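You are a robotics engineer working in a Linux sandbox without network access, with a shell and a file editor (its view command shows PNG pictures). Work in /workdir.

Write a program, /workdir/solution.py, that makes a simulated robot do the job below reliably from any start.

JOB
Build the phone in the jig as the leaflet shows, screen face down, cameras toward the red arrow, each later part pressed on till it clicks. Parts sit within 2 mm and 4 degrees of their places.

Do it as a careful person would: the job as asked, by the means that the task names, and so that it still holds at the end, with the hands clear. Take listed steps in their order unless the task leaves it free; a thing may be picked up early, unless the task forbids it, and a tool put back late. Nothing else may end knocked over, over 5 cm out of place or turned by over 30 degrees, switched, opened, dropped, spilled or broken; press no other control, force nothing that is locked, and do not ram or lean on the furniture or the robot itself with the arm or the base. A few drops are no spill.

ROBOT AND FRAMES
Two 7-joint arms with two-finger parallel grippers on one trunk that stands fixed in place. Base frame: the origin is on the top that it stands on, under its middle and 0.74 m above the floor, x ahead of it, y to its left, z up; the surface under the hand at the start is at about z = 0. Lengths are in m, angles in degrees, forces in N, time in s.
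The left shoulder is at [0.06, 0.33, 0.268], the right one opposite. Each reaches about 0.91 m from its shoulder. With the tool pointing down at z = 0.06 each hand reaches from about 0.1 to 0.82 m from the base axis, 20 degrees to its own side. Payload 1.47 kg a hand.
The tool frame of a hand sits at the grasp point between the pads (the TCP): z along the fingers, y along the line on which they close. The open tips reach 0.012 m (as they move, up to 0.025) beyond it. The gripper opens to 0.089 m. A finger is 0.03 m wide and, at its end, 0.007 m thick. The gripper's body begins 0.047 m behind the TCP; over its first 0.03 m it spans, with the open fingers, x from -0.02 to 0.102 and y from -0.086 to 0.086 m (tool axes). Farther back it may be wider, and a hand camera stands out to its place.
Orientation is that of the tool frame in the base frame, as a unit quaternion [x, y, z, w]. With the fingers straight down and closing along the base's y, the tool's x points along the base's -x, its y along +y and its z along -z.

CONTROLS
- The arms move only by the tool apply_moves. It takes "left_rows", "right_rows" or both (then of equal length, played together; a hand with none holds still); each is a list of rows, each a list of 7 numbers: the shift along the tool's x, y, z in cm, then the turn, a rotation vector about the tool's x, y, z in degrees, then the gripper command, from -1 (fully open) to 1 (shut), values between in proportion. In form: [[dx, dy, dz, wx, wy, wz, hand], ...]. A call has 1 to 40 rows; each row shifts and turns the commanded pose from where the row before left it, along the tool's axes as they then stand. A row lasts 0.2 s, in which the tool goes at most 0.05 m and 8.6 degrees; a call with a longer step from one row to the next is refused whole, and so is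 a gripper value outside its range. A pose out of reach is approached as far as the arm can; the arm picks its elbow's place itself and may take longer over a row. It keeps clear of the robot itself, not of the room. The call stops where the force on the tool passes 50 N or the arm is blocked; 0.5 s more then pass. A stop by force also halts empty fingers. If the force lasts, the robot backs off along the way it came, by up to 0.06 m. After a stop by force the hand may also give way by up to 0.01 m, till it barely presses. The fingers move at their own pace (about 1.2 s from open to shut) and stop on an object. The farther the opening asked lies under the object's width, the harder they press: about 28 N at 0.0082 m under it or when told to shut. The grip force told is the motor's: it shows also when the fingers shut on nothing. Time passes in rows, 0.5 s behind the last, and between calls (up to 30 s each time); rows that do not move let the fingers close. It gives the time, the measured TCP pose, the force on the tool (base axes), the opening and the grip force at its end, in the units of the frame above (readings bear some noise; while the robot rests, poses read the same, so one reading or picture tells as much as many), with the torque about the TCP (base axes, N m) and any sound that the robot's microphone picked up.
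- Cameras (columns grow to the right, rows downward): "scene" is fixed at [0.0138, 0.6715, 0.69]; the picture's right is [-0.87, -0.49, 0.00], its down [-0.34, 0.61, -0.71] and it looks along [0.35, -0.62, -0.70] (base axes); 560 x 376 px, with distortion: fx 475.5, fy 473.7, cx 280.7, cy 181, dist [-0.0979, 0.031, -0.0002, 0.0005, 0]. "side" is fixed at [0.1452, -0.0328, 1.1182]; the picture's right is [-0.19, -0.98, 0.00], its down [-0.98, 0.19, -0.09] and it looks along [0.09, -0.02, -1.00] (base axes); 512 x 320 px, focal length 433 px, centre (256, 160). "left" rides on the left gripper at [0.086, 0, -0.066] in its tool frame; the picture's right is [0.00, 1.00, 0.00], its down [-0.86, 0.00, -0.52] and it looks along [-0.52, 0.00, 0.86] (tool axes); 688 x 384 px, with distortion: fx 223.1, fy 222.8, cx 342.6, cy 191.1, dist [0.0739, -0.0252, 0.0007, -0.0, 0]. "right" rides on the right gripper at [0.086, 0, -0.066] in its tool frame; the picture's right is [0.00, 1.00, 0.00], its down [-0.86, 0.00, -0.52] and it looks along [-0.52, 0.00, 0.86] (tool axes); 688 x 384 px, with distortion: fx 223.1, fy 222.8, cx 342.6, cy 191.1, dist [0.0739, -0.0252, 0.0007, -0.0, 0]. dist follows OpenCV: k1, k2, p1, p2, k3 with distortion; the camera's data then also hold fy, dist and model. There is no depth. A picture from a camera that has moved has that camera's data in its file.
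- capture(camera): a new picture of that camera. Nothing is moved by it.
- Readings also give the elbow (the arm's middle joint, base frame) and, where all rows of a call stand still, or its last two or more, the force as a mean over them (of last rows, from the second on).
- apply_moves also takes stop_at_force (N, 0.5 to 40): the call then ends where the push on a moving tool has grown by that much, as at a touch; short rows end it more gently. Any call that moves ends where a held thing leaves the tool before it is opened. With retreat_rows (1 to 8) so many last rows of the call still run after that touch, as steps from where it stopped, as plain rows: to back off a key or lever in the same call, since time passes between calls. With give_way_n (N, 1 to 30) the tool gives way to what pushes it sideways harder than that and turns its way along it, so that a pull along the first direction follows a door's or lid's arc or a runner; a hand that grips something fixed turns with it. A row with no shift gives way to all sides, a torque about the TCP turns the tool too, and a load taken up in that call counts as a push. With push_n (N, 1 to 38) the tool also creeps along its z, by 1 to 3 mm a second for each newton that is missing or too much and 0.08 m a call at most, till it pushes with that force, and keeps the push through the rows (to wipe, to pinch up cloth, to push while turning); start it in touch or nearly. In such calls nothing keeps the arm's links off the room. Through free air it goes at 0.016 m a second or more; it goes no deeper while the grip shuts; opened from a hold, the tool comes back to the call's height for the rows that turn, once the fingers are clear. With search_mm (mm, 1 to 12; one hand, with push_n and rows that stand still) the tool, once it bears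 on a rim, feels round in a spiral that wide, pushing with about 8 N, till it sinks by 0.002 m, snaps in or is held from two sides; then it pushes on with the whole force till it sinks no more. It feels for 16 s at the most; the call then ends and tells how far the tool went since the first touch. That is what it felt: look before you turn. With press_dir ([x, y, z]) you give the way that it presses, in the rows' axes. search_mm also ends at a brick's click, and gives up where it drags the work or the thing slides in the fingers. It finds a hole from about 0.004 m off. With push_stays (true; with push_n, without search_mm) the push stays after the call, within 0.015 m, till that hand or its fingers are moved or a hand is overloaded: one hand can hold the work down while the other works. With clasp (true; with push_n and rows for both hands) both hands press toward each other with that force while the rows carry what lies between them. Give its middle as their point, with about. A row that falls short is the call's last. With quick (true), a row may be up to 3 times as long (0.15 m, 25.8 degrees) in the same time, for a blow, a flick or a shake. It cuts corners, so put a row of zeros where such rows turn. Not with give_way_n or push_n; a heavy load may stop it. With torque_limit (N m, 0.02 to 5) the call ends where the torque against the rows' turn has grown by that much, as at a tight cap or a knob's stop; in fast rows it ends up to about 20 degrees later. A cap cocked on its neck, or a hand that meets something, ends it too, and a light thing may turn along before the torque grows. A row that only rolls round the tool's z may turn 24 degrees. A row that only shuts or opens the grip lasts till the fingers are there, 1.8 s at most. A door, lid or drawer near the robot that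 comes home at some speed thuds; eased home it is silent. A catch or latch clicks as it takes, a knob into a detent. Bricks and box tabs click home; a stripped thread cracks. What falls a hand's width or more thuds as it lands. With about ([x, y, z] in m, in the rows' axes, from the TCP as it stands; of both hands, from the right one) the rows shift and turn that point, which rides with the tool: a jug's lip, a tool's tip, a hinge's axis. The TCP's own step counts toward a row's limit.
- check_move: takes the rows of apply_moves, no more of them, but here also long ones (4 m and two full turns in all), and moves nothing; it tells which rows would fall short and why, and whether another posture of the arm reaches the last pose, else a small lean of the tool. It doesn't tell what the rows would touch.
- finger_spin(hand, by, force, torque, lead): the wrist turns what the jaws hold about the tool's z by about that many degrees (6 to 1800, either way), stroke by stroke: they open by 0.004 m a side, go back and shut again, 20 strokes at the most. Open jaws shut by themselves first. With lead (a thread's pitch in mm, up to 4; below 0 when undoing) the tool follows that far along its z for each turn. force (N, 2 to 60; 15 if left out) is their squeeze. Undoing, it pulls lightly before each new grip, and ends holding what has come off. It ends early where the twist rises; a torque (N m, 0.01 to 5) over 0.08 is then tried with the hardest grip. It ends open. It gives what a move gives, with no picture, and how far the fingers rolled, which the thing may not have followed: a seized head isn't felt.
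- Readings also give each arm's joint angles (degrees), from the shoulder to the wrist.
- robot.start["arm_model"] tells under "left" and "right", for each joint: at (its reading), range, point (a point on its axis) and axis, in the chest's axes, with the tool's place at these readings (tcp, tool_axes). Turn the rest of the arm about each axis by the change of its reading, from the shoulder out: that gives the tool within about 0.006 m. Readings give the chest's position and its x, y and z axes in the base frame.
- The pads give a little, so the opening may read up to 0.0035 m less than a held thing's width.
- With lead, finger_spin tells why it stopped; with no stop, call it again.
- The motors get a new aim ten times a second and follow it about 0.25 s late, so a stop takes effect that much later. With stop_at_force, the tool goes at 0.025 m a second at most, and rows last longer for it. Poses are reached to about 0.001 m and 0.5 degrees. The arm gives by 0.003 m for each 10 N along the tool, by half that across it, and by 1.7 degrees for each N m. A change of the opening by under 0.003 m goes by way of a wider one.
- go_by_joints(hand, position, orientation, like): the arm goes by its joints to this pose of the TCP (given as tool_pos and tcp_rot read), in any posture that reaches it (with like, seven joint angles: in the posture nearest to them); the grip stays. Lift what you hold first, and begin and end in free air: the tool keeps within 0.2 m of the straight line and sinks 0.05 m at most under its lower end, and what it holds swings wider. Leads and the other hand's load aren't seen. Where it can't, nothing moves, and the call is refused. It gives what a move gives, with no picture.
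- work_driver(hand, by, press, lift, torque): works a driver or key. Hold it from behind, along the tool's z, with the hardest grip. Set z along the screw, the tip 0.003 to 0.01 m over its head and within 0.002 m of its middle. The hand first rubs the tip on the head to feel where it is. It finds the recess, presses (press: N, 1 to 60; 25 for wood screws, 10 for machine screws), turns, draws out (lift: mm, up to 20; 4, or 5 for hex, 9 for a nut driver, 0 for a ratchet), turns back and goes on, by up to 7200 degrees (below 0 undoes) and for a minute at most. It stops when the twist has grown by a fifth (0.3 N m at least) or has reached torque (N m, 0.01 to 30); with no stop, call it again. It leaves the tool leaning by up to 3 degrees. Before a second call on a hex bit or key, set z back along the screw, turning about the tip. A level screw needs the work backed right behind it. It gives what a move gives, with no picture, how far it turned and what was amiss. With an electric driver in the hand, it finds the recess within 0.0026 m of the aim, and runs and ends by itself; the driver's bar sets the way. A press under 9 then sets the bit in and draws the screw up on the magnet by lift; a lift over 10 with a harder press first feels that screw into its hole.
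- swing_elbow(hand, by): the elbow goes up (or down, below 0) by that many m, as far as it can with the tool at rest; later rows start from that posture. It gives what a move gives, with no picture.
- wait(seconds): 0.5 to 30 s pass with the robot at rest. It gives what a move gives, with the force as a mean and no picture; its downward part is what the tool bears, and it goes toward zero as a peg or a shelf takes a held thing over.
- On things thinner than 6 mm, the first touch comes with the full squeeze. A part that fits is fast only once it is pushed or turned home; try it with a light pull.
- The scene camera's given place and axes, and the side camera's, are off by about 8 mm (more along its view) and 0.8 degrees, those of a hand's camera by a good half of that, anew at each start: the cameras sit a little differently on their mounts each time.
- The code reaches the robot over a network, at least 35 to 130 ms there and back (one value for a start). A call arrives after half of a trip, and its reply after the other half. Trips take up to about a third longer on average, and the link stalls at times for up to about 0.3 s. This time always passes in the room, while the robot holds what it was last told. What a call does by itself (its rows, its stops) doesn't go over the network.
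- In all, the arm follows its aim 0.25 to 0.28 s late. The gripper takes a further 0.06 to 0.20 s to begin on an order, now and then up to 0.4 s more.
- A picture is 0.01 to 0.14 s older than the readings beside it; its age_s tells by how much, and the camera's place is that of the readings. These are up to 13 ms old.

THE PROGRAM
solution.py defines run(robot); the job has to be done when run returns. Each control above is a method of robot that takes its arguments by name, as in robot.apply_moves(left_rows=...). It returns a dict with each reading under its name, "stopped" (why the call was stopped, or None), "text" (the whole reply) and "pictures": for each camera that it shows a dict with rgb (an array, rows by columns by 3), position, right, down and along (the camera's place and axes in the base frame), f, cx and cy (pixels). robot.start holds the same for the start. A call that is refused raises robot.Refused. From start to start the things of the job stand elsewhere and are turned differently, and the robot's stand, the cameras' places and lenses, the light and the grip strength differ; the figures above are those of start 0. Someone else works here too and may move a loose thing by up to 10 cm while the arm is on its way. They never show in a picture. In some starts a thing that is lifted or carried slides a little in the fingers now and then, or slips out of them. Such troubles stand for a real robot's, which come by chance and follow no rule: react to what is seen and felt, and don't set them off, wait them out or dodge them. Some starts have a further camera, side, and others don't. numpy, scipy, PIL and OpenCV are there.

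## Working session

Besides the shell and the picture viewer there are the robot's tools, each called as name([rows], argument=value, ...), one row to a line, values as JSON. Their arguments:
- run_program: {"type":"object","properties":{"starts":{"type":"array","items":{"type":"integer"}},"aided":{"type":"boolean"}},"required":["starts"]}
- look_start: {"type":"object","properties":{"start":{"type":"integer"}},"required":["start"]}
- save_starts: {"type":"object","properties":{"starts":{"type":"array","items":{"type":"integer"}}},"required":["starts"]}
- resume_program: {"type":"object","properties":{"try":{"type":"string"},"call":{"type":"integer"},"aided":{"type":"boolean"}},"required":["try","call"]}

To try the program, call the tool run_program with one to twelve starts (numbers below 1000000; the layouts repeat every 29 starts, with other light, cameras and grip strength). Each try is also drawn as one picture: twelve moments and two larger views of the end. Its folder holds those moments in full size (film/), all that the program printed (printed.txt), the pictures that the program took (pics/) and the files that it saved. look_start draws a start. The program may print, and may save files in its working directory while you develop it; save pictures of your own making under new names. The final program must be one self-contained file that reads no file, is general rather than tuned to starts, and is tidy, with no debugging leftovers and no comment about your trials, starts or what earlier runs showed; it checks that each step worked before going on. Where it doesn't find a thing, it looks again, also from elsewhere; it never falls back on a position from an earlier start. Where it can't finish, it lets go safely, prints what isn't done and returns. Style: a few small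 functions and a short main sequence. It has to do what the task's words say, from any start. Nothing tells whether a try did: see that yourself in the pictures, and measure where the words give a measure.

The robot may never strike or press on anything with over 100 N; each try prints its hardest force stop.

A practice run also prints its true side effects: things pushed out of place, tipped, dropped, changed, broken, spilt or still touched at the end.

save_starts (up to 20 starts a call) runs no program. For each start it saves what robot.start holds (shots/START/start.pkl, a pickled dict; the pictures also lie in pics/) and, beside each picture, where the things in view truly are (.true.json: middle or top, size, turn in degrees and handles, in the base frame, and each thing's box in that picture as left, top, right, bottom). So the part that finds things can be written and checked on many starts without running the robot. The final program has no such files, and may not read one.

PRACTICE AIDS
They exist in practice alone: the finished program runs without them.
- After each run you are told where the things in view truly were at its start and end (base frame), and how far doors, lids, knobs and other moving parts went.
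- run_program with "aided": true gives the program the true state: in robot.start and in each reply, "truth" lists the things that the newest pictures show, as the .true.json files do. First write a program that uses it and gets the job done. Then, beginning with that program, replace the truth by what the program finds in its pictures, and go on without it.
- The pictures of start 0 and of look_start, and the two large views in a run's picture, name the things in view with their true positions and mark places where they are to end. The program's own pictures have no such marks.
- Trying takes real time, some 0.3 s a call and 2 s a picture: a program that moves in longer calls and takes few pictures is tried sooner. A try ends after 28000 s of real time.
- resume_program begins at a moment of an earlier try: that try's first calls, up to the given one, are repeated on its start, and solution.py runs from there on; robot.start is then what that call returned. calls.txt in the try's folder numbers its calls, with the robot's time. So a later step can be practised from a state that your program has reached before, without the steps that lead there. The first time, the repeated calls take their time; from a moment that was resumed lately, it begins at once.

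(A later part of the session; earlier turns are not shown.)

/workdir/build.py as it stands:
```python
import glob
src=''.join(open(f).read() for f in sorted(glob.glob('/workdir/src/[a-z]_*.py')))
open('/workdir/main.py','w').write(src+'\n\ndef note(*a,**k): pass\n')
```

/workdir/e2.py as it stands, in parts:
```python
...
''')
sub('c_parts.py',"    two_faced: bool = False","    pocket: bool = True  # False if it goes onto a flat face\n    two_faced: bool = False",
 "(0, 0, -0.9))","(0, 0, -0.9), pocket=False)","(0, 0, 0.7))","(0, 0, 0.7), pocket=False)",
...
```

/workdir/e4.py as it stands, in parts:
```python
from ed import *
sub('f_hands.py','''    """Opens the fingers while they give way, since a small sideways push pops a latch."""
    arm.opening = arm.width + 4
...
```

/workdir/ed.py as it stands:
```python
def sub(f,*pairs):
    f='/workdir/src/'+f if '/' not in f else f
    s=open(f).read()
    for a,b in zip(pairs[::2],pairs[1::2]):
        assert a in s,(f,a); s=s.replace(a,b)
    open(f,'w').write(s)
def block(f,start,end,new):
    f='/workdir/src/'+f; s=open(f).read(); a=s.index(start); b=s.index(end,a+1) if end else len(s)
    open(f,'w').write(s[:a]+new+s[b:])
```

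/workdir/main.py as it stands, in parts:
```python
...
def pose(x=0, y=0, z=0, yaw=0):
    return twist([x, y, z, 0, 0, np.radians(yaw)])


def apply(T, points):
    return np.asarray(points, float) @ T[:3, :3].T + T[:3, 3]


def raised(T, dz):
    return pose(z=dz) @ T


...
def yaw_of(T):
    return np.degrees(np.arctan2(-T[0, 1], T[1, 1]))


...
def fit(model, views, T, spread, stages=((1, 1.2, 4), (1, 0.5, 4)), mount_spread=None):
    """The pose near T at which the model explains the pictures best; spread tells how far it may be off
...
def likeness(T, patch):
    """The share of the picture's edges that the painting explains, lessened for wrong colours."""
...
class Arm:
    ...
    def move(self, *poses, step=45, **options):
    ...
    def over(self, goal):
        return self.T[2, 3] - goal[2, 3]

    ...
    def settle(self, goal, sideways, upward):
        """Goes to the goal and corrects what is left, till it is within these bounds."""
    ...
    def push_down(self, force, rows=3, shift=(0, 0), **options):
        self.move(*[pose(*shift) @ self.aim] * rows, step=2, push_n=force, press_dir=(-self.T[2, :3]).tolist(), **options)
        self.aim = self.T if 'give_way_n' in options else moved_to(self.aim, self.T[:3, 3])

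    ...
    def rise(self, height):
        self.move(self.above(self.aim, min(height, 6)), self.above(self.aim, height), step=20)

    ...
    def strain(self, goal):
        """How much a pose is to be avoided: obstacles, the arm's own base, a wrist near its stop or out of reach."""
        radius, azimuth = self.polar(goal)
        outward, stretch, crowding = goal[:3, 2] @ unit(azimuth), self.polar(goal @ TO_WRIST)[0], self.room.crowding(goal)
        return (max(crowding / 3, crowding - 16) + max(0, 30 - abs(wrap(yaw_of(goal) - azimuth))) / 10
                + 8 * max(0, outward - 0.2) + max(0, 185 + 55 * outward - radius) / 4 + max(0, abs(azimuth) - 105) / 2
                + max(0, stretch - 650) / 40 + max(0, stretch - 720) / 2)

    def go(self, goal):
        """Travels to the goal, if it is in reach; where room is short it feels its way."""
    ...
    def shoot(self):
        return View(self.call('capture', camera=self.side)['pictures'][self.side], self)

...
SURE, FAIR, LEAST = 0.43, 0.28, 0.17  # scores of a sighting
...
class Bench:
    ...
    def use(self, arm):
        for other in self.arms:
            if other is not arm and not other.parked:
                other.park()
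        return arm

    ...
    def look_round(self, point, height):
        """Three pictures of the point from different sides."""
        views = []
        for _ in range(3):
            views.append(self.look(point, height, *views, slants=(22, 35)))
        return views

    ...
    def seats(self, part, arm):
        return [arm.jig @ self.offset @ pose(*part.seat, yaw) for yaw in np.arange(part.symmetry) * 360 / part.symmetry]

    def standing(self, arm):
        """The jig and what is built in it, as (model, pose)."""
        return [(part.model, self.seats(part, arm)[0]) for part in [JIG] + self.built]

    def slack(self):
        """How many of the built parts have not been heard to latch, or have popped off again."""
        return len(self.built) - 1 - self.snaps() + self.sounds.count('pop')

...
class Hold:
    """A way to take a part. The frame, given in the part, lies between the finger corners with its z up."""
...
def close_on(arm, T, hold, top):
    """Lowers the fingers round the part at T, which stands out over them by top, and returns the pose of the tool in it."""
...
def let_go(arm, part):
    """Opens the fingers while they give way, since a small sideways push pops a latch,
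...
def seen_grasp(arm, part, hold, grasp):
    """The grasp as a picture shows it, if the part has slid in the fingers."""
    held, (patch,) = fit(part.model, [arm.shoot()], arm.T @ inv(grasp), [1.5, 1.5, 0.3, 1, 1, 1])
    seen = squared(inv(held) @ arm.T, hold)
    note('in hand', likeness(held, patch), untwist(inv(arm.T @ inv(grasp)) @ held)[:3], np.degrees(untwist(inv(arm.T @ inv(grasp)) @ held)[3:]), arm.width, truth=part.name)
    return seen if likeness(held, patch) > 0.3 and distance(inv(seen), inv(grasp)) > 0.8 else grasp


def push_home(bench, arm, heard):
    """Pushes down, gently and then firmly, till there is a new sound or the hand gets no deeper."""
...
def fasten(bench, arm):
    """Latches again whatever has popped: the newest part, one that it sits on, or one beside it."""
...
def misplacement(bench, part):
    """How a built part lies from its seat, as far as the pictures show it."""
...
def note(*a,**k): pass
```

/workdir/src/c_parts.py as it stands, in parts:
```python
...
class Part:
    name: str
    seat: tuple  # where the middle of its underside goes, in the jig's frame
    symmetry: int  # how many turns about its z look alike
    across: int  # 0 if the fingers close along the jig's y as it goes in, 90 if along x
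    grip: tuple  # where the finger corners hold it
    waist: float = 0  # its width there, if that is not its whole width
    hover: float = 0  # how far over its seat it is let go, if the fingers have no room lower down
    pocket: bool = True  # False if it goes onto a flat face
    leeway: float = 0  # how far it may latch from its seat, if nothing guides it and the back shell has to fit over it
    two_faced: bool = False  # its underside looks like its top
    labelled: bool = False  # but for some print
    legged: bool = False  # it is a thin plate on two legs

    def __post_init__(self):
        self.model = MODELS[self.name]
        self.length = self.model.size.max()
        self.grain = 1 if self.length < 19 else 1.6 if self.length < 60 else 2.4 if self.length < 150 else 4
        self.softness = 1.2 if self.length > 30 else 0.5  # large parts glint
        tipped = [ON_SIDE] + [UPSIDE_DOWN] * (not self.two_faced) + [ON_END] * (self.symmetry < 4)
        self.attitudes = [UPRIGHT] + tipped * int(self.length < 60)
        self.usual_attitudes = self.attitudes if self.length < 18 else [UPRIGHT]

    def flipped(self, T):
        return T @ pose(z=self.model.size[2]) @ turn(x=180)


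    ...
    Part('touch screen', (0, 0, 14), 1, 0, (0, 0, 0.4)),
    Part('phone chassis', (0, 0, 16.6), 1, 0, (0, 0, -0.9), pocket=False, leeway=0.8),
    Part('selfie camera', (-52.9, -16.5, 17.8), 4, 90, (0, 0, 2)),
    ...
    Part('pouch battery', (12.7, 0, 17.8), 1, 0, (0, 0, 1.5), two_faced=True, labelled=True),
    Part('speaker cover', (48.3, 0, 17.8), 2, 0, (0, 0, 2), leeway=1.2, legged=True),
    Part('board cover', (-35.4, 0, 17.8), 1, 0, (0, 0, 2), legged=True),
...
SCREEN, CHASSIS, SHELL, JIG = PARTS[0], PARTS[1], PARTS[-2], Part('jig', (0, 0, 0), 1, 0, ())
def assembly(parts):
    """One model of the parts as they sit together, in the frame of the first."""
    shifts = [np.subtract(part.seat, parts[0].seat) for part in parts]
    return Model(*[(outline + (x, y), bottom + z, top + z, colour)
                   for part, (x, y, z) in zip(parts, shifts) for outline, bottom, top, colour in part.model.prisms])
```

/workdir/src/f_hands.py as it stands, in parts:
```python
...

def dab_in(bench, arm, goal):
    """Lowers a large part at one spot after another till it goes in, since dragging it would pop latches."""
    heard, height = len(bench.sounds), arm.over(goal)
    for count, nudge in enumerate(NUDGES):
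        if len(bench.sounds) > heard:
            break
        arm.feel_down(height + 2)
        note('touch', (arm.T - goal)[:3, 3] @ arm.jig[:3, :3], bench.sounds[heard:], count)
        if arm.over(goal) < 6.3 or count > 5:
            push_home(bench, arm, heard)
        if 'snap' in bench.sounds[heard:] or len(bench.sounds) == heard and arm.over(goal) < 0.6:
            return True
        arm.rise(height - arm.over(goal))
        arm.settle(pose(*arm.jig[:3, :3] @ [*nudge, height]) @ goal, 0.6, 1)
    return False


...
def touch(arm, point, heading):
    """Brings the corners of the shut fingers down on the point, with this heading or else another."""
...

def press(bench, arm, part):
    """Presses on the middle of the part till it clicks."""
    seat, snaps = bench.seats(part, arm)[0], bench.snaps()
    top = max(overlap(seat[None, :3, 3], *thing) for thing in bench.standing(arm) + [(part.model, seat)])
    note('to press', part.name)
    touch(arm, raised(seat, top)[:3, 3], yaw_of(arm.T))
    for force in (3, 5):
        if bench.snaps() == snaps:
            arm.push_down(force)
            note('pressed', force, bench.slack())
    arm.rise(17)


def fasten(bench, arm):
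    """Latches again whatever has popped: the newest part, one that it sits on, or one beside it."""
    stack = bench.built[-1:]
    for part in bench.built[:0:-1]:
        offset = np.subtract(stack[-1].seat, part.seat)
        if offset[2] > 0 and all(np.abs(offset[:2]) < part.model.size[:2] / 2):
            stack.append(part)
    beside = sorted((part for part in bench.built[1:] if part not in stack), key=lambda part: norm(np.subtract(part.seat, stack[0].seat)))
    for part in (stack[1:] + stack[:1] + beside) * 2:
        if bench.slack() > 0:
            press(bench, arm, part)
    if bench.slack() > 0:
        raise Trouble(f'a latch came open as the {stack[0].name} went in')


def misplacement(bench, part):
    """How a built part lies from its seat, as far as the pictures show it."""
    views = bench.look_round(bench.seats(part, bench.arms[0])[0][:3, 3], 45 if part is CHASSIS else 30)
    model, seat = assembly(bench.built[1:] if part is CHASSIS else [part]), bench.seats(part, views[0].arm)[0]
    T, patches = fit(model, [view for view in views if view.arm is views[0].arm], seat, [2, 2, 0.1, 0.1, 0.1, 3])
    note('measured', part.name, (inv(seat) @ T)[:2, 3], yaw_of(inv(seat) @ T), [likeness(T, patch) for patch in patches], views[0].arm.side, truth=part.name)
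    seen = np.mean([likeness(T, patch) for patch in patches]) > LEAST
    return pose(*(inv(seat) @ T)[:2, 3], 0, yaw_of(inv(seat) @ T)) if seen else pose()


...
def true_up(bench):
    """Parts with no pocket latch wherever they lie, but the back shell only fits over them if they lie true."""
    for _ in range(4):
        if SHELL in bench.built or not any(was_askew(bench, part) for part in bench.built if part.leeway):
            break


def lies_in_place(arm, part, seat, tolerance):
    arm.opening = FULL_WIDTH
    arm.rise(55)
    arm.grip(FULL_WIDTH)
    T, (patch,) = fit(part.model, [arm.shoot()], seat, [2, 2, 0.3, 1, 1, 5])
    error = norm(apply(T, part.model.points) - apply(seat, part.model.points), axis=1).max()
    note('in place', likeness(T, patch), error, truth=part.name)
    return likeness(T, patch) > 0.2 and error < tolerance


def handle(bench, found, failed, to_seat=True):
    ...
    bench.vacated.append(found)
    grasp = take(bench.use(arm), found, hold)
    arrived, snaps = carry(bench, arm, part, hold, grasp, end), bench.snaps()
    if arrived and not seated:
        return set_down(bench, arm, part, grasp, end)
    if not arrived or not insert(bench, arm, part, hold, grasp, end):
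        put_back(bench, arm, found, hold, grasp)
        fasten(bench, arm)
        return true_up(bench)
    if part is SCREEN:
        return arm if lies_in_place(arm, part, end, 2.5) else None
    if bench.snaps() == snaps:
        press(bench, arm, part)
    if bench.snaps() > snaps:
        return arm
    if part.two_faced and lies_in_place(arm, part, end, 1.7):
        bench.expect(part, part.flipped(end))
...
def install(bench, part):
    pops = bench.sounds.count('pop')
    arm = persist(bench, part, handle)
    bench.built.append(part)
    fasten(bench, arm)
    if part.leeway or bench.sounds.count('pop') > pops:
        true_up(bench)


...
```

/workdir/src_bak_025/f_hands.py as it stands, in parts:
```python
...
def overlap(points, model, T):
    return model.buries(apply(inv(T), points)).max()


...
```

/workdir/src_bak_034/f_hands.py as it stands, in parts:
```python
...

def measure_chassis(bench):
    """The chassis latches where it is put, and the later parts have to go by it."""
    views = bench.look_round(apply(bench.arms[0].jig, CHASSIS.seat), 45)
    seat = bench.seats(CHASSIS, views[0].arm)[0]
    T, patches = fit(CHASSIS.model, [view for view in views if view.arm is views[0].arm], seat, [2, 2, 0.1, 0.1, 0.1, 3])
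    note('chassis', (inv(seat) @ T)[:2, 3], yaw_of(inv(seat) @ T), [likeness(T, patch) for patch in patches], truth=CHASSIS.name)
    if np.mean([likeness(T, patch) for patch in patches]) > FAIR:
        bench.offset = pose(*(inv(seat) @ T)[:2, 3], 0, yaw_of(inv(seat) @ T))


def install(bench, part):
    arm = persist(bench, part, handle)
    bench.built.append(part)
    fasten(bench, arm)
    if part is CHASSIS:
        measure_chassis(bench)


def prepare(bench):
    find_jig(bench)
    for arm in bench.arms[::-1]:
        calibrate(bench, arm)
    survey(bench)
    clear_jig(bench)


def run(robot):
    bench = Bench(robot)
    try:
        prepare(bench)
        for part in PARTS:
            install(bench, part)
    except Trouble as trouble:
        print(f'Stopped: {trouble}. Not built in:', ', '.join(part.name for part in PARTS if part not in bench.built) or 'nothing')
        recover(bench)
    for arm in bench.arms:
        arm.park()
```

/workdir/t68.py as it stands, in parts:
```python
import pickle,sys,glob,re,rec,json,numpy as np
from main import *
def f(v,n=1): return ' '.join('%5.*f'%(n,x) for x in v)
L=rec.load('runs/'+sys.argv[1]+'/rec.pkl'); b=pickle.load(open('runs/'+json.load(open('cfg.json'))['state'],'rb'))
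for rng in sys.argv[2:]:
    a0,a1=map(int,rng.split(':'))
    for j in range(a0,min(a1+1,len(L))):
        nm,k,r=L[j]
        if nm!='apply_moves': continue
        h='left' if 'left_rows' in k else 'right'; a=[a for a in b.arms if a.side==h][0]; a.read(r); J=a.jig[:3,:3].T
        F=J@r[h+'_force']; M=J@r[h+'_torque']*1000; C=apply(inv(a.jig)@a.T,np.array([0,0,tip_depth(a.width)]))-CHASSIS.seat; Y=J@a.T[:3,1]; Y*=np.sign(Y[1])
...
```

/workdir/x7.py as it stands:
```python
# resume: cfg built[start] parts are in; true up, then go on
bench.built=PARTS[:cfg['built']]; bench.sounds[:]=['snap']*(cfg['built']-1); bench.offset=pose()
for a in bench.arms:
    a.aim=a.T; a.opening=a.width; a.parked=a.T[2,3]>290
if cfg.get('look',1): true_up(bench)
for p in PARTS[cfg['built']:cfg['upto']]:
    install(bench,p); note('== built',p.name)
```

resume_program(try="034_start92", call=280, aided=true)

```text
start 92: the program ran to its end; ended at 605 s after 122 calls; force stops 0; side effects: none; picture: runs/038_start92/film.png
truly, at the start (base frame, m): touch screen middle [0.263, -0.092, 0.014], turned -99.0 degrees; phone chassis middle [0.352, -0.106, 0.015], turned -99.0 degrees; headphone socket middle [0.271, 0.35, 0.016], turned -88.0 degrees; earpiece middle [0.232, 0.123, 0.002], turned 160.0 degrees; port board middle [0.332, 0.237, 0.015], turned -88.0 degrees; loudspeaker middle [0.357, 0.441, 0.002], turned -33.0 degrees; vibration motor middle [0.25, 0.157, 0.002], turned -153.0 degrees; mainboard middle [0.245, -0.208, 0.015], turned -99.0 degrees; wide camera middle [0.454, 0.341, 0.008], turned -65.0 degrees; zoom camera middle [0.418, 0.172, 0.002], turned -118.0 degrees; chip shield middle [0.388, 0.239, 0.015], turned -88.0 degrees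; card reader middle [0.439, 0.357, 0.015], turned -88.0 degrees; pouch battery middle [0.334, -0.222, 0.016], turned -99.0 degrees; board cover middle [0.277, -0.32, 0.004], turned 11.0 degrees; speaker cover middle [0.415, 0.082, 0.003], turned -140.0 degrees; back shell middle [0.469, -0.202, 0.011], turned 165.0 degrees
truly, at the end (base frame, m): touch screen middle [0.313, 0.08, 0.015], turned -90.0 degrees; phone chassis middle [0.313, 0.08, 0.018], turned -89.0 degrees; headphone socket middle [0.271, 0.35, 0.016], turned -88.0 degrees; earpiece middle [0.232, 0.123, 0.002], turned 160.0 degrees; port board middle [0.332, 0.237, 0.015], turned -88.0 degrees; vibration motor middle [0.25, 0.157, 0.002], turned -153.0 degrees; mainboard middle [0.245, -0.208, 0.015], turned -99.0 degrees; zoom camera middle [0.418, 0.172, 0.002], turned -118.0 degrees; chip shield middle [0.388, 0.239, 0.015], turned -88.0 degrees; pouch battery middle [0.334, -0.222, 0.016], turned -99.0 degrees; board cover middle [0.277, -0.32, 0.004], turned 11.0 degrees; speaker cover middle [0.415, 0.082, 0.003], turned -140.0 degrees; back shell middle [0.469, -0.202, 0.011], turned 165.0 degrees; small parts board middle [0.367, 0.296, 0.007], turned -88.0 degrees; large parts board middle [0.345, -0.146, 0.007], turned -99.0 degrees; leaflet middle [0.616, 0.089, 0.133], turned -90.0 degrees
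{'check_move': (16, 6), 'apply_moves': (94, 128), 'capture': (12, 13)} cpu 6 robot time 604.8
```

```bash
cd /workdir; cut -c1-170 runs/038_start92/log.txt
```

```text
9/3 measured phone chassis [-0.3 -0.1] 1.62 [0.47 0.72 0.70] left T[313  80  18] y-88.0 t0 z[17 20]
17/3 gripped [0.0 -0.7 0.5] 49.90 13.60
18/3 shoved 1.50 3.36 49.90 [snap] 0
19/3 shoved -2.50 4.29 49.90 [snap] 0
21/3 shifted [-0.2 -0.2 0.2] 0.29 3.39 49.90 0
22/3 push 3 [0.0 0.0 -0.1] 5.41 []
23/3 push 5 [0.1 -0.1 -0.1] 7.70 []
37/6 measured phone chassis [0.0 -0.2] 1.40 [0.72 0.49 0.58] left T[313  80  18] y-89.0 t0 z[17 20]
54/6 gripped [-0.1 -1.3 0.3] 50.20 13.30
55/6 shoved 1.50 1.96 50.20 [snap] 0
56/6 shoved -2.50 6.24 50.20 [snap] 0
58/6 shifted [-0.2 -0.3 1.1] 0.07 0.54 50.20 0
59/6 push 3 [-0.2 -0.1 -1.0] 4.14 []
60/6 push 3 [0.0 0.0 0.1] 0.28 []
61/6 push 5 [0.1 0.0 -0.2] 6.14 []
76/9 measured phone chassis [-0.2 -0.2] 1.30 [0.73 0.44 0.57] left T[313  80  18] y-89.0 t0 z[17 20]
82/9 gripped [-0.1 -0.4 0.5] 49.90 13.70
83/9 shoved 1.50 4.30 49.90 [snap] 0
84/9 shoved -2.50 3.30 49.90 [snap] 0
85/9 shifted [-0.1 -0.3 0.5] -0.16 2.07 49.90 0
86/9 push 3 [0.1 -0.1 -0.6] 4.63 []
87/9 push 5 [0.0 0.0 -0.1] 6.71 []
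101/12 measured phone chassis [0.3 -0.1] 1.40 [0.67 0.44 0.59] left T[313  80  18] y-89.0 t0 z[17 20]
110/12 gripped [0.2 0.2 0.5] 50.10 13.70
111/12 shoved 1.50 2.89 50.10 [snap] 0
112/12 shoved -2.50 2.97 50.10 [snap] 0
115/12 shifted [0.1 -0.3 0.1] 0.23 2.20 50.10 0
116/12 push 3 [0.1 0.0 -0.1] 5.28 []
117/12 push 5 [0.0 0.0 -0.1] 5.15 []
```

```bash
cd /workdir && export OMP_NUM_THREADS=1 OPENBLAS_NUM_THREADS=1 && python t68.py 038_start92 17:24 54:58 82:85
```

```text
17 l - - at -20.4  -0.6   9.0 yaw  1.5 F   0.1  -0.4   0.7 M     0   -10   -20 w49.9 sq13.6  
18 l - - at -20.3  -0.3   9.0 yaw  1.4 F  -0.6  -3.0   1.4 M   -50    20   -50 w49.9 sq13.4  
19 l - - at -20.4  -1.1   9.0 yaw  1.5 F  -1.6   3.5   1.9 M    40    30   -60 w49.9 sq13.9  
20 l - - at -20.1  -0.4   9.0 yaw  0.2 F  -0.7  -0.9   0.7 M   -20    10   150 w49.9 sq13.5  
21 l - - at -20.3  -0.1   9.2 yaw  0.3 F  -1.0  -3.2   0.5 M   -60    20   110 w49.9 sq13.3  
22 l 3 - at -20.3  -0.1   9.1 yaw  0.1 F  -2.1  -3.1   3.9 M  -110    40   130 w49.9 sq13.5  
23 l 5 - at -20.3  -0.0   9.0 yaw  0.1 F  -3.1  -3.7   6.0 M  -170    80    80 w49.9 sq13.7  
24 l 2 - at -20.5  -0.2   9.0 yaw  0.1 F   0.0  -0.4   0.1 M    10     0   -20 w58.0 sq0.1  
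54 l - - at -19.3  -0.8   8.8 yaw  1.3 F  -0.5   2.3   2.8 M    30   -10   -20 w50.2 sq13.3  
55 l - - at -19.4  -0.3   9.1 yaw  1.3 F  -1.1  -1.1   1.2 M   -20    40    -0 w50.2 sq12.6  
56 l - - at -19.3  -0.9   9.0 yaw  1.4 F  -3.5   5.1  -0.8 M   140    90   -10 w50.2 sq13.2  
57 l - - at -19.3  -0.3   9.9 yaw  0.1 F   0.8   2.1   0.2 M    80    10   150 w50.2 sq12.4  
58 l - - at -19.3  -0.2   9.8 yaw  0.1 F  -0.2   0.4   0.3 M    30    50   140 w50.2 sq12.5  
82 l - - at -20.5  -0.6   9.0 yaw  1.0 F  -0.4   0.3   0.5 M   -10   -10   -10 w49.9 sq13.7  
83 l - - at -20.5  -0.1   9.1 yaw  0.9 F   0.0  -3.7   2.2 M  -100   -10    10 w49.9 sq13.9  
84 l - - at -20.4  -1.1   9.1 yaw  1.1 F  -0.0   3.2  -0.8 M    70    30   -10 w49.9 sq14.2  
85 l - - at -20.5  -0.2   9.5 yaw -0.2 F  -0.5  -1.8  -0.9 M   -20    40   130 w49.9 sq13.7  
```

```bash
cd /workdir && export OMP_NUM_THREADS=1 OPENBLAS_NUM_THREADS=1 && cat > x8.py <<'EOF'
bench.built=PARTS[:2]; bench.sounds[:]=['snap']; bench.offset=pose()
for a in bench.arms:
    a.aim=a.T; a.opening=a.width; a.parked=a.T[2,3]>290
arm=bench.arms[0]; seat=bench.seats(CHASSIS,arm)[0]; error=pose(0,0,0,1.58)
for tries,target in (([pose(yaw=-3),pose(yaw=-5),pose(yaw=-8)],0),([pose(y=4),pose(y=7),pose(y=11)],-0.8)):
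    hold=Hold(pose(-7.8,0,1.0),50.1,30); arm.opening=55
    note('==',target)
    arm.go(raised(seat@error@hold.tool,15)); grasp=close_on(arm,seat@error,hold,1.8)
    for T in tries:
        if bench.slack()<=0:
            arm.move(*[seat@error@T@grasp]*2,step=2); note('tried',arm.load,np.array(robot.last['left_torque'])*1000,arm.width,bench.sounds)
    end=seat@pose(yaw=target)@grasp
    arm.settle(raised(end,0.8),0.4,1); note('settled',(arm.T-end)[:3,3]@arm.jig[:3,:3],yaw_of(arm.T)-yaw_of(end),arm.load,bench.sounds)
    seen_grasp(arm,CHASSIS,hold,grasp)
    push_home(bench,arm,len(bench.sounds))
    let_go(arm,CHASSIS); fasten(bench,arm)
    error=misplacement(bench,CHASSIS)
EOF
echo '{"exp":"x8.py","limit":4000,"attempts":4,"state":"034_start92/state_0.pkl","built":2,"upto":2}' > cfg.json
```

```text
(no output)
```

resume_program(try="034_start92", call=280, aided=true)

```text
start 92: the program ran to its end; ended at 527 s after 61 calls; force stops 0; side effects: none; picture: runs/039_start92/film.png
truly, at the start (base frame, m): touch screen middle [0.263, -0.092, 0.014], turned -99.0 degrees; phone chassis middle [0.352, -0.106, 0.015], turned -99.0 degrees; headphone socket middle [0.271, 0.35, 0.016], turned -88.0 degrees; earpiece middle [0.232, 0.123, 0.002], turned 160.0 degrees; port board middle [0.332, 0.237, 0.015], turned -88.0 degrees; loudspeaker middle [0.357, 0.441, 0.002], turned -33.0 degrees; vibration motor middle [0.25, 0.157, 0.002], turned -153.0 degrees; mainboard middle [0.245, -0.208, 0.015], turned -99.0 degrees; wide camera middle [0.454, 0.341, 0.008], turned -65.0 degrees; zoom camera middle [0.418, 0.172, 0.002], turned -118.0 degrees; chip shield middle [0.388, 0.239, 0.015], turned -88.0 degrees; card reader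 middle [0.439, 0.357, 0.015], turned -88.0 degrees; pouch battery middle [0.334, -0.222, 0.016], turned -99.0 degrees; board cover middle [0.277, -0.32, 0.004], turned 11.0 degrees; speaker cover middle [0.415, 0.082, 0.003], turned -140.0 degrees; back shell middle [0.469, -0.202, 0.011], turned 165.0 degrees
truly, at the end (base frame, m): touch screen middle [0.313, 0.08, 0.015], turned -90.0 degrees; phone chassis middle [0.313, 0.08, 0.018], turned -90.0 degrees; headphone socket middle [0.271, 0.35, 0.016], turned -88.0 degrees; earpiece middle [0.232, 0.123, 0.002], turned 160.0 degrees; port board middle [0.332, 0.237, 0.015], turned -88.0 degrees; vibration motor middle [0.25, 0.157, 0.002], turned -153.0 degrees; mainboard middle [0.245, -0.208, 0.015], turned -99.0 degrees; zoom camera middle [0.418, 0.172, 0.002], turned -118.0 degrees; chip shield middle [0.388, 0.239, 0.015], turned -88.0 degrees; pouch battery middle [0.334, -0.222, 0.016], turned -99.0 degrees; board cover middle [0.277, -0.32, 0.004], turned 11.0 degrees; speaker cover middle [0.415, 0.082, 0.003], turned -140.0 degrees; back shell middle [0.469, -0.202, 0.011], turned 165.0 degrees; camera bezel middle [0.442, 0.299, 0.015], turned -88.0 degrees; small parts board middle [0.367, 0.296, 0.007], turned -88.0 degrees; large parts board middle [0.345, -0.146, 0.007], turned -99.0 degrees
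{'check_move': (8, 2), 'apply_moves': (45, 59), 'capture': (8, 9)} cpu 3 robot time 527.1
```

```bash
cd /workdir; cut -c1-170 runs/039_start92/log.txt
```

```text
0/0 == 0
8/0 gripped [0.2 0.5 0.5] 49.70 13.40
9/0 tried 3.27 [-30.0 30.0 130.0] 49.70 [snap]
10/0 tried 4.50 [-40.0 110.0 220.0] 49.70 [snap]
11/0 tried 1.51 [0.0 20.0 0.0] 43.90 [snap]
12/0 settled [1.4 0.2 1.3] -0.28 5.30 [snap pop]
13/1 in hand 0.22 [-1.7 0.9 0.1] [2.5 1.7 0.1] 46.10 T[315  82  18] y-90.0 t0 z[16 20]
14/1 push 3 [-0.2 -0.1 0.0] 5.81 [snap]
30/4 measured phone chassis [-0.5 -0.1] 0.26 [0.71 0.44 0.57] left T[313  80  18] y-90.0 t0 z[17 20]
30/4 == -0.80
38/4 gripped [-0.1 -0.7 0.3] 50.00 13.60
39/4 tried 10.96 [10.0 160.0 30.0] 50.00 [snap pop snap]
40/4 tried 17.02 [-20.0 250.0 40.0] 50.00 [snap pop snap]
41/4 tried 23.52 [10.0 390.0 -30.0] 49.50 [snap pop snap]
42/4 settled [0.0 0.1 0.6] 0.27 1.22 [snap pop snap]
43/5 in hand 0.69 [-0.2 -0.2 -0.3] [-0.2 -0.3 0.6] 50.10 T[313  80  19] y-90.0 t0 z[17 21]
44/5 push 3 [0.0 0.0 -0.5] 3.67 []
45/5 push 5 [0.0 0.0 0.0] 3.45 []
61/8 measured phone chassis [-0.0 0.0] 0.18 [0.70 0.45 0.61] left T[313  80  18] y-90.0 t0 z[17 20]
```

```bash
cd /workdir && export OMP_NUM_THREADS=1 OPENBLAS_NUM_THREADS=1 && python - <<'EOF'
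from ed import *
sub('c_parts.py',"    leeway: float = 0  # how far it may latch from its seat, if nothing guides it and the back shell has to fit over it\n","",", leeway=0.8","",", leeway=1.2","")
block('f_hands.py','def misplacement(','def lies_in_place(','''def measure_chassis(bench):
    """Finds how the chassis lies, since the later parts have to go by it, and returns how far off its corners are."""
    views = bench.look_round(apply(bench.arms[0].jig, CHASSIS.seat), 45)
    arm, corners = views[0].arm, CHASSIS.model.points
    seat = arm.jig @ pose(*CHASSIS.seat)
    T, patches = fit(assembly(bench.built[1:]), [view for view in views if view.arm is arm], seat, [2, 2, 0.1, 0.1, 0.1, 3])
    note('chassis', (inv(seat) @ T)[:2, 3], yaw_of(inv(seat) @ T), [likeness(T, patch) for patch in patches], arm.side, truth=CHASSIS.name)
    seen = np.mean([likeness(T, patch) for patch in patches]) > LEAST
    bench.offset = pose(*(inv(seat) @ T)[:2, 3], 0, yaw_of(inv(seat) @ T)) if seen else pose()
    return np.abs(apply(bench.offset, corners) - corners).max()


def reseat_chassis(bench, arm):
    """Takes the loose chassis by its brackets and latches it in the middle of the jig."""
    T, seat = bench.seats(CHASSIS, arm)[0], arm.jig @ pose(*CHASSIS.seat)
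    hold = min((Hold(pose(-7.8, 0, 1, yaw), 50.1, 30, play=5) for yaw in (0, 180)), key=lambda hold: arm.strain(T @ hold.tool))
    bench.use(arm).opening = hold.opening
    if arm.go(raised(T @ hold.tool, 22)):
        with suppress(Trouble):
            arm.settle(raised(seat @ close_on(arm, T, hold, 4), 0.5), 0.35, 1)
            note('shifted', (arm.T - seat @ hold.tool)[:3, 3] @ arm.jig[:3, :3], yaw_of(arm.T) - yaw_of(seat @ hold.tool), arm.load, arm.width, bench.slack())
            push_home(bench, arm, len(bench.sounds))
            let_go(arm, CHASSIS)
        arm.rise(12)


def square_chassis(bench, arm):
    """The chassis latches wherever it lies, but the back shell only fits if it lies square.
    A firm push on its end undoes the latch."""
    for last in (False, False, False, True):
        if CHASSIS not in bench.built or SHELL in bench.built or measure_chassis(bench) < 0.85 or last:
            return
        press(bench, bench.use(arm), CHASSIS, -53, (8, 11, 15))
        measure_chassis(bench)
        reseat_chassis(bench, arm)
        fasten(bench, arm)


''')
block('f_hands.py','def press(','def fasten(','''def press(bench, arm, part, along=0, forces=(3, 5)):
    """Presses on the part, that far from its middle, till there is a sound."""
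    seat, heard = bench.seats(part, arm)[0], len(bench.sounds)
    point = apply(seat, [along, 0, 0])
    top = max(overlap(point[None], *thing) for thing in bench.standing(arm) + [(part.model, seat)])
    note('to press', part.name)
    touch(arm, point + [0, 0, top], yaw_of(arm.T))
    for force in forces:
        if len(bench.sounds) == heard:
            arm.push_down(force)
            note('pressed', force, bench.slack(), arm.load)
    arm.rise(17)


''')
sub('f_hands.py',"return true_up(bench)","return square_chassis(bench, arm)",
"    if part.leeway or bench.sounds.count('pop') > pops:\n        true_up(bench)","    if part is CHASSIS or bench.sounds.count('pop') > pops:\n        square_chassis(bench, arm)",
"def dab_in(bench, arm, goal):","def dab_in(bench, arm, part, goal):","dab_in(bench, arm, goal)","dab_in(bench, arm, part, goal)",
"""        if 'snap' in bench.sounds[heard:] or len(bench.sounds) == heard and arm.over(goal) < 0.6:
            return True
""","""        if 'snap' in bench.sounds[heard:]:
            return True
        if len(bench.sounds) == heard and arm.over(goal) < 0.6:
            return not part.legged  # nothing would keep a loose cover straight
""")
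EOF
python build.py; echo '{"exp":"x7.py","limit":4000,"attempts":4,"state":"034_start92/state_0.pkl","built":2,"upto":2}' > cfg.json
```

```text
(no output)
```

resume_program(try="034_start92", call=280, aided=true)

```text
start 92: the program ran to its end; ended at 462 s after 0 calls; force stops 0; side effects: none; picture: runs/040_start92/film.png
truly, at the start (base frame, m): touch screen middle [0.263, -0.092, 0.014], turned -99.0 degrees; phone chassis middle [0.352, -0.106, 0.015], turned -99.0 degrees; headphone socket middle [0.271, 0.35, 0.016], turned -88.0 degrees; earpiece middle [0.232, 0.123, 0.002], turned 160.0 degrees; port board middle [0.332, 0.237, 0.015], turned -88.0 degrees; loudspeaker middle [0.357, 0.441, 0.002], turned -33.0 degrees; vibration motor middle [0.25, 0.157, 0.002], turned -153.0 degrees; mainboard middle [0.245, -0.208, 0.015], turned -99.0 degrees; wide camera middle [0.454, 0.341, 0.008], turned -65.0 degrees; zoom camera middle [0.418, 0.172, 0.002], turned -118.0 degrees; chip shield middle [0.388, 0.239, 0.015], turned -88.0 degrees; card reader middle [0.439, 0.357, 0.015], turned -88.0 degrees; pouch battery middle [0.334, -0.222, 0.016], turned -99.0 degrees; board cover middle [0.277, -0.32, 0.004], turned 11.0 degrees; speaker cover middle [0.415, 0.082, 0.003], turned -140.0 degrees; back shell middle [0.469, -0.202, 0.011], turned 165.0 degrees
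truly, at the end (base frame, m): touch screen middle [0.313, 0.08, 0.015], turned -90.0 degrees; phone chassis middle [0.313, 0.08, 0.018], turned -88.0 degrees; earpiece middle [0.232, 0.123, 0.002], turned 160.0 degrees; vibration motor middle [0.25, 0.157, 0.002], turned -153.0 degrees; mainboard middle [0.245, -0.208, 0.015], turned -99.0 degrees; chip shield middle [0.388, 0.239, 0.015], turned -88.0 degrees; pouch battery middle [0.334, -0.222, 0.016], turned -99.0 degrees; board cover middle [0.277, -0.32, 0.004], turned 11.0 degrees; speaker cover middle [0.415, 0.082, 0.003], turned -140.0 degrees; back shell middle [0.469, -0.202, 0.011], turned 165.0 degrees; camera bezel middle [0.442, 0.299, 0.015], turned -88.0 degrees; large parts board middle [0.345, -0.146, 0.007], turned -99.0 degrees; small parts board middle [0.367, 0.296, 0.007], turned -88.0 degrees; leaflet middle [0.616, 0.089, 0.133], turned -90.0 degrees
                                                                            ~~~~^^^^^^^^^^^^^^^^^^^^^^^^^^^^^^^^^^^^^^^
  File "<string>", line 5, in <module>
NameError: name 'true_up' is not defined

{} cpu 1 robot time 462.1
MB 92
```

```bash
cd /workdir; cut -c1-170 runs/040_start92/log.txt
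```

```text
0/0 FAILED
Traceback (most recent call last):
  File "/workdir/dev.py", line 35, in run
    g=dict(vars(main)); g.update(main=main,start=start,bench=b,robot=robot,note=note,cfg=cfg,P={p.name:p for p in main.PARTS}); exec(open('/workdir/'+cfg['exp']).read(),g
                                                                                                                                ~~~~^^^^^^^^^^^^^^^^^^^^^^^^^^^^^^^^^^^^^^
  File "<string>", line 5, in <module>
NameError: name 'true_up' is not defined
```

```bash
cd /workdir && sed -i 's/true_up(bench)/square_chassis(bench,bench.arms[0])/' x7.py
```

```text
(no output)
```

resume_program(try="034_start92", call=280, aided=true)

```text
start 92: the program ran to its end; ended at 659 s after 168 calls; force stops 0; side effects: none; picture: runs/041_start92/film.png
truly, at the start (base frame, m): touch screen middle [0.263, -0.092, 0.014], turned -99.0 degrees; phone chassis middle [0.352, -0.106, 0.015], turned -99.0 degrees; headphone socket middle [0.271, 0.35, 0.016], turned -88.0 degrees; earpiece middle [0.232, 0.123, 0.002], turned 160.0 degrees; port board middle [0.332, 0.237, 0.015], turned -88.0 degrees; loudspeaker middle [0.357, 0.441, 0.002], turned -33.0 degrees; vibration motor middle [0.25, 0.157, 0.002], turned -153.0 degrees; mainboard middle [0.245, -0.208, 0.015], turned -99.0 degrees; wide camera middle [0.454, 0.341, 0.008], turned -65.0 degrees; zoom camera middle [0.418, 0.172, 0.002], turned -118.0 degrees; chip shield middle [0.388, 0.239, 0.015], turned -88.0 degrees; card reader middle [0.439, 0.357, 0.015], turned -88.0 degrees; pouch battery middle [0.334, -0.222, 0.016], turned -99.0 degrees; board cover middle [0.277, -0.32, 0.004], turned 11.0 degrees; speaker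 cover middle [0.415, 0.082, 0.003], turned -140.0 degrees; back shell middle [0.469, -0.202, 0.011], turned 165.0 degrees
truly, at the end (base frame, m): touch screen middle [0.313, 0.08, 0.015], turned -90.0 degrees; phone chassis middle [0.313, 0.08, 0.018], turned -88.0 degrees; earpiece middle [0.232, 0.123, 0.002], turned 160.0 degrees; port board middle [0.332, 0.237, 0.015], turned -88.0 degrees; vibration motor middle [0.25, 0.157, 0.002], turned -153.0 degrees; mainboard middle [0.245, -0.208, 0.015], turned -99.0 degrees; zoom camera middle [0.418, 0.172, 0.002], turned -118.0 degrees; chip shield middle [0.388, 0.239, 0.015], turned -88.0 degrees; pouch battery middle [0.334, -0.222, 0.016], turned -99.0 degrees; board cover middle [0.277, -0.32, 0.004], turned 11.0 degrees; speaker cover middle [0.415, 0.082, 0.003], turned -140.0 degrees; back shell middle [0.469, -0.202, 0.011], turned 165.0 degrees; camera bezel middle [0.442, 0.299, 0.015], turned -88.0 degrees; large parts board middle [0.345, -0.146, 0.007], turned -99.0 degrees; small parts board middle [0.367, 0.296, 0.007], turned -88.0 degrees; leaflet middle [0.616, 0.089, 0.133], turned -90.0 degrees
{'check_move': (27, 11), 'apply_moves': (119, 164), 'capture': (21, 25), 'go_by_joints': (1, 2)} cpu 9 robot time 658.7
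```

```bash
cd /workdir; cut -c1-170 runs/041_start92/log.txt
```

```text
12/3 chassis [-0.1 0.0] 1.59 [0.47 0.71 0.68] left T[313  80  18] y-88.0 t0 z[17 20]
12/3 to press phone chassis
19/3 press [0.8 1.1 -0.1] 1
20/3 pressed 8 0 9.53
21/3 pressed 11 0 9.99
22/3 pressed 15 0 16.60
36/6 chassis [-0.2 -0.0] 1.34 [0.51 0.46 0.70] left T[313  80  18] y-89.0 t0 z[17 20]
44/6 gripped [0.0 -0.7 0.6] 49.90 13.60
46/6 shifted [0.8 -0.3 0.6] -0.16 3.60 49.90 0
47/6 push 3 [0.2 -0.1 -0.1] 5.63 []
48/6 push 5 [0.0 0.0 0.0] 3.63 []
62/9 chassis [-0.4 -0.0] 1.45 [0.74 0.50 0.68] left T[313  80  18] y-89.0 t0 z[17 20]
62/9 to press phone chassis
67/9 press [-0.3 1.3 1.4] 1
68/9 pressed 8 0 9.63
69/9 pressed 11 0 13.07
70/9 pressed 15 0 18.46
73/9 straightened left -31.88 True
82/12 chassis [-0.6 0.0] 1.49 [0.73 0.55 0.62] left T[313  80  18] y-88.0 t0 z[17 20]
91/12 gripped [0.2 -0.2 0.5] 50.00 13.20
94/12 shifted [0.2 0.3 1.3] 0.04 4.39 50.00 0
95/12 push 3 [-0.3 0.0 -0.8] 5.69 []
96/12 push 5 [0.1 -0.1 0.0] 6.23 []
110/15 chassis [-0.0 0.0] 1.59 [0.70 0.47 0.69] left T[313  80  18] y-88.0 t0 z[17 20]
110/15 to press phone chassis
116/15 press [-0.2 0.2 1.7] 1
117/15 pressed 8 0 5.45
118/15 pressed 11 0 12.26
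119/15 pressed 15 0 17.70
132/18 chassis [-1.0 -0.5] 1.71 [0.71 0.55 0.63] left T[313  80  18] y-88.0 t0 z[17 20]
149/18 gripped [-0.0 -1.0 0.6] 50.00 13.50
152/18 shifted [0.8 0.1 0.8] 0.19 5.21 50.00 0
153/18 push 3 [0.0 0.0 -0.3] 5.57 []
154/18 push 5 [0.1 -0.1 0.0] 6.79 []
168/21 chassis [0.3 0.3] 1.59 [0.73 0.49 0.68] left T[313  80  18] y-88.0 t0 z[17 20]
```

```bash
cd /workdir && export OMP_NUM_THREADS=1 OPENBLAS_NUM_THREADS=1 && cat > x8.py <<'EOF'
bench.built=PARTS[:2]; bench.sounds[:]=['snap']; bench.offset=pose()
for a in bench.arms:
    a.aim=a.T; a.opening=a.width; a.parked=a.T[2,3]>290
arm=bench.arms[0]; seat=bench.seats(CHASSIS,arm)[0]; error=pose(0,0,0,1.58)
for x,tries,target in ((33,[pose(y=-y) for y in (3,5,8,12)],0),(-42.7,[pose(y=y) for y in (3,5,8,12)],-0.8)):
    hold=Hold(pose(x,0,1.0),50.1,30); arm.opening=55
    note('==',target)
    arm.go(raised(seat@error@hold.tool,15)); grasp=close_on(arm,seat@error,hold,1.8)
    for T in tries:
        if bench.slack()<=0:
            arm.move(*[seat@error@T@grasp]*2,step=2); note('tried',arm.load,np.array(robot.last['left_torque'])*1000,arm.width,bench.sounds)
    end=seat@pose(yaw=target)@grasp
    arm.settle(raised(end,0.8),0.4,1); note('settled',(arm.T-end)[:3,3]@arm.jig[:3,:3],yaw_of(arm.T)-yaw_of(end),arm.load,bench.sounds)
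    seen_grasp(arm,CHASSIS,hold,grasp)
    push_home(bench,arm,len(bench.sounds))
    let_go(arm,CHASSIS); fasten(bench,arm)
    measure_chassis(bench); error=bench.offset; bench.offset=pose()
EOF
echo '{"exp":"x8.py","limit":4000,"attempts":4,"state":"034_start92/state_0.pkl","built":2,"upto":2}' > cfg.json
```

```text
(no output)
```

resume_program(try="034_start92", call=280, aided=true)

```text
start 92: the program ran to its end; ended at 543 s after 73 calls; force stops 0; side effects: none; picture: runs/042_start92/film.png
truly, at the start (base frame, m): touch screen middle [0.263, -0.092, 0.014], turned -99.0 degrees; phone chassis middle [0.352, -0.106, 0.015], turned -99.0 degrees; headphone socket middle [0.271, 0.35, 0.016], turned -88.0 degrees; earpiece middle [0.232, 0.123, 0.002], turned 160.0 degrees; port board middle [0.332, 0.237, 0.015], turned -88.0 degrees; loudspeaker middle [0.357, 0.441, 0.002], turned -33.0 degrees; vibration motor middle [0.25, 0.157, 0.002], turned -153.0 degrees; mainboard middle [0.245, -0.208, 0.015], turned -99.0 degrees; wide camera middle [0.454, 0.341, 0.008], turned -65.0 degrees; zoom camera middle [0.418, 0.172, 0.002], turned -118.0 degrees; chip shield middle [0.388, 0.239, 0.015], turned -88.0 degrees; card reader middle [0.439, 0.357, 0.015], turned -88.0 degrees; pouch battery middle [0.334, -0.222, 0.016], turned -99.0 degrees; board cover middle [0.277, -0.32, 0.004], turned 11.0 degrees; speaker cover middle [0.415, 0.082, 0.003], turned -140.0 degrees; back shell middle [0.469, -0.202, 0.011], turned 165.0 degrees
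truly, at the end (base frame, m): touch screen middle [0.313, 0.08, 0.015], turned -90.0 degrees; phone chassis middle [0.313, 0.08, 0.018], turned -91.0 degrees; headphone socket middle [0.271, 0.35, 0.016], turned -88.0 degrees; earpiece middle [0.232, 0.123, 0.002], turned 160.0 degrees; port board middle [0.332, 0.237, 0.015], turned -88.0 degrees; vibration motor middle [0.25, 0.157, 0.002], turned -153.0 degrees; mainboard middle [0.245, -0.208, 0.015], turned -99.0 degrees; zoom camera middle [0.418, 0.172, 0.002], turned -118.0 degrees; chip shield middle [0.388, 0.239, 0.015], turned -88.0 degrees; pouch battery middle [0.334, -0.222, 0.016], turned -99.0 degrees; board cover middle [0.277, -0.32, 0.004], turned 11.0 degrees; speaker cover middle [0.415, 0.082, 0.003], turned -140.0 degrees; back shell middle [0.469, -0.202, 0.011], turned 165.0 degrees; camera bezel middle [0.442, 0.299, 0.015], turned -88.0 degrees; small parts board middle [0.367, 0.296, 0.007], turned -88.0 degrees; large parts board middle [0.345, -0.146, 0.007], turned -99.0 degrees
{'check_move': (8, 2), 'apply_moves': (57, 67), 'capture': (8, 10)} cpu 3 robot time 542.4
```

```bash
cd /workdir; cut -c1-170 runs/042_start92/log.txt
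```

```text
0/0 == 0
20/0 gripped [-0.5 -0.6 0.3] 50.00 12.70
21/0 tried 4.64 [0.0 -110.0 -30.0] 50.00 [snap]
22/0 tried 7.38 [20.0 -140.0 -50.0] 50.00 [snap]
23/0 tried 7.23 [-20.0 -220.0 70.0] 50.00 [snap pop]
27/0 settled [-0.2 0.1 0.8] -0.02 2.41 [snap pop]
28/1 in hand 0.70 [-0.8 0.3 0.2] [0.5 1.3 -0.9] 50.00 T[313  80  19] y-91.0 t1 z[17 22]
29/1 push 3 [0.1 -0.3 -0.2] 2.70 []
30/1 push 5 [-0.2 0.0 -0.5] 6.00 [snap]
43/4 chassis [-0.0 -0.1] -0.84 [0.70 0.48 0.67] left T[313  80  18] y-91.0 t0 z[17 20]
43/4 == -0.80
51/4 gripped [0.1 -0.2 0.4] 49.70 13.60
52/4 tried 6.59 [-30.0 90.0 20.0] 49.70 [snap pop snap pop]
54/4 settled [-0.0 0.2 0.3] -0.01 1.06 [snap pop snap pop snap]
55/5 in hand 0.69 [-0.5 -0.4 -0.3] [-0.7 -0.3 -0.3] 49.70 T[313  80  18] y-91.0 t0 z[17 20]
56/5 push 3 [0.0 0.0 -0.3] 6.40 []
57/5 push 5 [0.0 0.0 0.0] 7.64 []
73/8 chassis [-0.7 0.0] -0.86 [0.70 0.44 0.58] left T[313  80  18] y-91.0 t0 z[17 20]
```

```bash
cd /workdir && export OMP_NUM_THREADS=1 OPENBLAS_NUM_THREADS=1 && python - <<'EOF'
from ed import *
block('f_hands.py','def reseat_chassis(','def lies_in_place(','''def reseat_chassis(bench):
    """Takes the chassis by two brackets, undoes its latch with a sideways push and latches it in the middle of the jig."""
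    hold = Hold(pose(33, 0, 1), 50.1, 30, play=5)
    arm = min(bench.arms, key=lambda arm: arm.strain(arm.jig @ pose(*CHASSIS.seat) @ hold.tool) + arm.parked)
    T, seat = bench.seats(CHASSIS, arm)[0], arm.jig @ pose(*CHASSIS.seat)
    bench.use(arm).opening = hold.opening
    if arm.go(raised(T @ hold.tool, 22)):
        with suppress(Trouble):
            grasp = close_on(arm, T, hold, 4)
            for push in (4, 5.5, 7, 9, 12):
                if bench.slack() <= 0:
                    arm.move(*[T @ pose(y=-np.copysign(push, yaw_of(bench.offset))) @ grasp] * 2, step=2)
                    note('shoved', push, arm.load, bench.slack())
            arm.move(*[raised(seat @ grasp, 2)] * 3)
            held, _ = fit(assembly(bench.built[1:]), [arm.shoot()], arm.T @ inv(grasp), [1.5, 1.5, 0.3, 1, 1, 2])
            goal = seat @ hold.frame @ pose(yaw=yaw_of(arm.T) - yaw_of(held)) @ inv(hold.frame) @ grasp
            arm.settle(raised(goal, 1.2), 0.35, 1)
            note('shifted', (arm.T - seat @ hold.tool)[:3, 3] @ arm.jig[:3, :3], yaw_of(arm.T) - yaw_of(seat @ hold.tool), arm.load, arm.width, bench.slack())
            push_home(bench, arm, len(bench.sounds))
            let_go(arm, CHASSIS)
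        arm.rise(12)
    fasten(bench, arm)


def square_chassis(bench):
    """The chassis latches wherever it lies, but the back shell only fits if it lies square."""
    for last in (False, False, False, True):
        if CHASSIS not in bench.built or SHELL in bench.built or measure_chassis(bench) < 0.85 or last:
            return
        reseat_chassis(bench)


''')
block('f_hands.py','def press(','def fasten(','''def press(bench, arm, part):
    """Presses on the middle of the part till it clicks."""
    seat, snaps = bench.seats(part, arm)[0], bench.snaps()
    top = max(overlap(seat[None, :3, 3], *thing) for thing in bench.standing(arm) + [(part.model, seat)])
    note('to press', part.name)
    touch(arm, raised(seat, top)[:3, 3], yaw_of(arm.T))
    for force in (3, 5):
        if bench.snaps() == snaps:
            arm.push_down(force)
            note('pressed', force, bench.slack())
    arm.rise(17)


''')
sub('f_hands.py',"square_chassis(bench, arm)","square_chassis(bench)",
'''and returns how far off its corners are."""''','''and returns how far aside its ends are."""''',
"    arm, corners = views[0].arm, CHASSIS.model.points\n    seat = arm.jig @ pose(*CHASSIS.seat)\n","    arm, seat = views[0].arm, views[0].arm.jig @ pose(*CHASSIS.seat)\n",
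"    return np.abs(apply(bench.offset, corners) - corners).max()\n","    return np.abs(apply(bench.offset, [(60, 0, 0), (-60, 0, 0)])[:, 1]).max()\n")
EOF
python build.py; sed -i 's/square_chassis(bench,bench.arms\[0\])/square_chassis(bench)/' x7.py; echo '{"exp":"x7.py","limit":4000,"attempts":4,"state":"034_start92/state_0.pkl","built":2,"upto":2}' > cfg.json
```

```text
(no output)
```

resume_program(try="034_start92", call=280, aided=true)

```text
start 92: the program ran to its end; ended at 513 s after 51 calls; force stops 0; side effects: none; picture: runs/043_start92/film.png
truly, at the start (base frame, m): touch screen middle [0.263, -0.092, 0.014], turned -99.0 degrees; phone chassis middle [0.352, -0.106, 0.015], turned -99.0 degrees; headphone socket middle [0.271, 0.35, 0.016], turned -88.0 degrees; earpiece middle [0.232, 0.123, 0.002], turned 160.0 degrees; port board middle [0.332, 0.237, 0.015], turned -88.0 degrees; loudspeaker middle [0.357, 0.441, 0.002], turned -33.0 degrees; vibration motor middle [0.25, 0.157, 0.002], turned -153.0 degrees; mainboard middle [0.245, -0.208, 0.015], turned -99.0 degrees; wide camera middle [0.454, 0.341, 0.008], turned -65.0 degrees; zoom camera middle [0.418, 0.172, 0.002], turned -118.0 degrees; chip shield middle [0.388, 0.239, 0.015], turned -88.0 degrees; card reader middle [0.439, 0.357, 0.015], turned -88.0 degrees; pouch battery middle [0.334, -0.222, 0.016], turned -99.0 degrees; board cover middle [0.277, -0.32, 0.004], turned 11.0 degrees; speaker cover middle [0.415, 0.082, 0.003], turned -140.0 degrees; back shell middle [0.469, -0.202, 0.011], turned 165.0 degrees
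truly, at the end (base frame, m): touch screen middle [0.313, 0.08, 0.015], turned -90.0 degrees; phone chassis middle [0.313, 0.08, 0.018], turned -90.0 degrees; headphone socket middle [0.271, 0.35, 0.016], turned -88.0 degrees; earpiece middle [0.232, 0.123, 0.002], turned 160.0 degrees; port board middle [0.332, 0.237, 0.015], turned -88.0 degrees; vibration motor middle [0.25, 0.157, 0.002], turned -153.0 degrees; mainboard middle [0.245, -0.208, 0.015], turned -99.0 degrees; zoom camera middle [0.418, 0.172, 0.002], turned -118.0 degrees; chip shield middle [0.388, 0.239, 0.015], turned -88.0 degrees; pouch battery middle [0.334, -0.222, 0.016], turned -99.0 degrees; board cover middle [0.277, -0.32, 0.004], turned 11.0 degrees; speaker cover middle [0.415, 0.082, 0.003], turned -140.0 degrees; back shell middle [0.469, -0.202, 0.011], turned 165.0 degrees; camera bezel middle [0.442, 0.299, 0.015], turned -88.0 degrees; large parts board middle [0.345, -0.146, 0.007], turned -99.0 degrees; small parts board middle [0.367, 0.296, 0.007], turned -88.0 degrees
{'check_move': (7, 2), 'apply_moves': (37, 38), 'capture': (7, 9)} cpu 3 robot time 512.5
```

```bash
cd /workdir; cut -c1-170 runs/043_start92/log.txt
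```

```text
12/3 chassis [-0.1 0.0] 1.58 [0.47 0.72 0.67] left T[313  80  18] y-88.0 t0 z[17 20]
25/3 gripped [-0.4 -0.2 0.5] 50.10 13.60
26/3 shoved 4 3.82 1
34/4 shifted [-0.0 -0.2 1.9] 0.62 1.45 50.10 0
35/4 push 3 [0.0 -0.1 -1.4] 7.08 []
36/4 push 3 [-0.1 0.0 0.1] 0.32 []
37/4 push 5 [0.1 -0.1 -0.1] 5.46 []
51/7 chassis [-0.3 -0.1] -0.39 [0.70 0.45 0.70] left T[313  80  18] y-90.0 t0 z[17 20]
```

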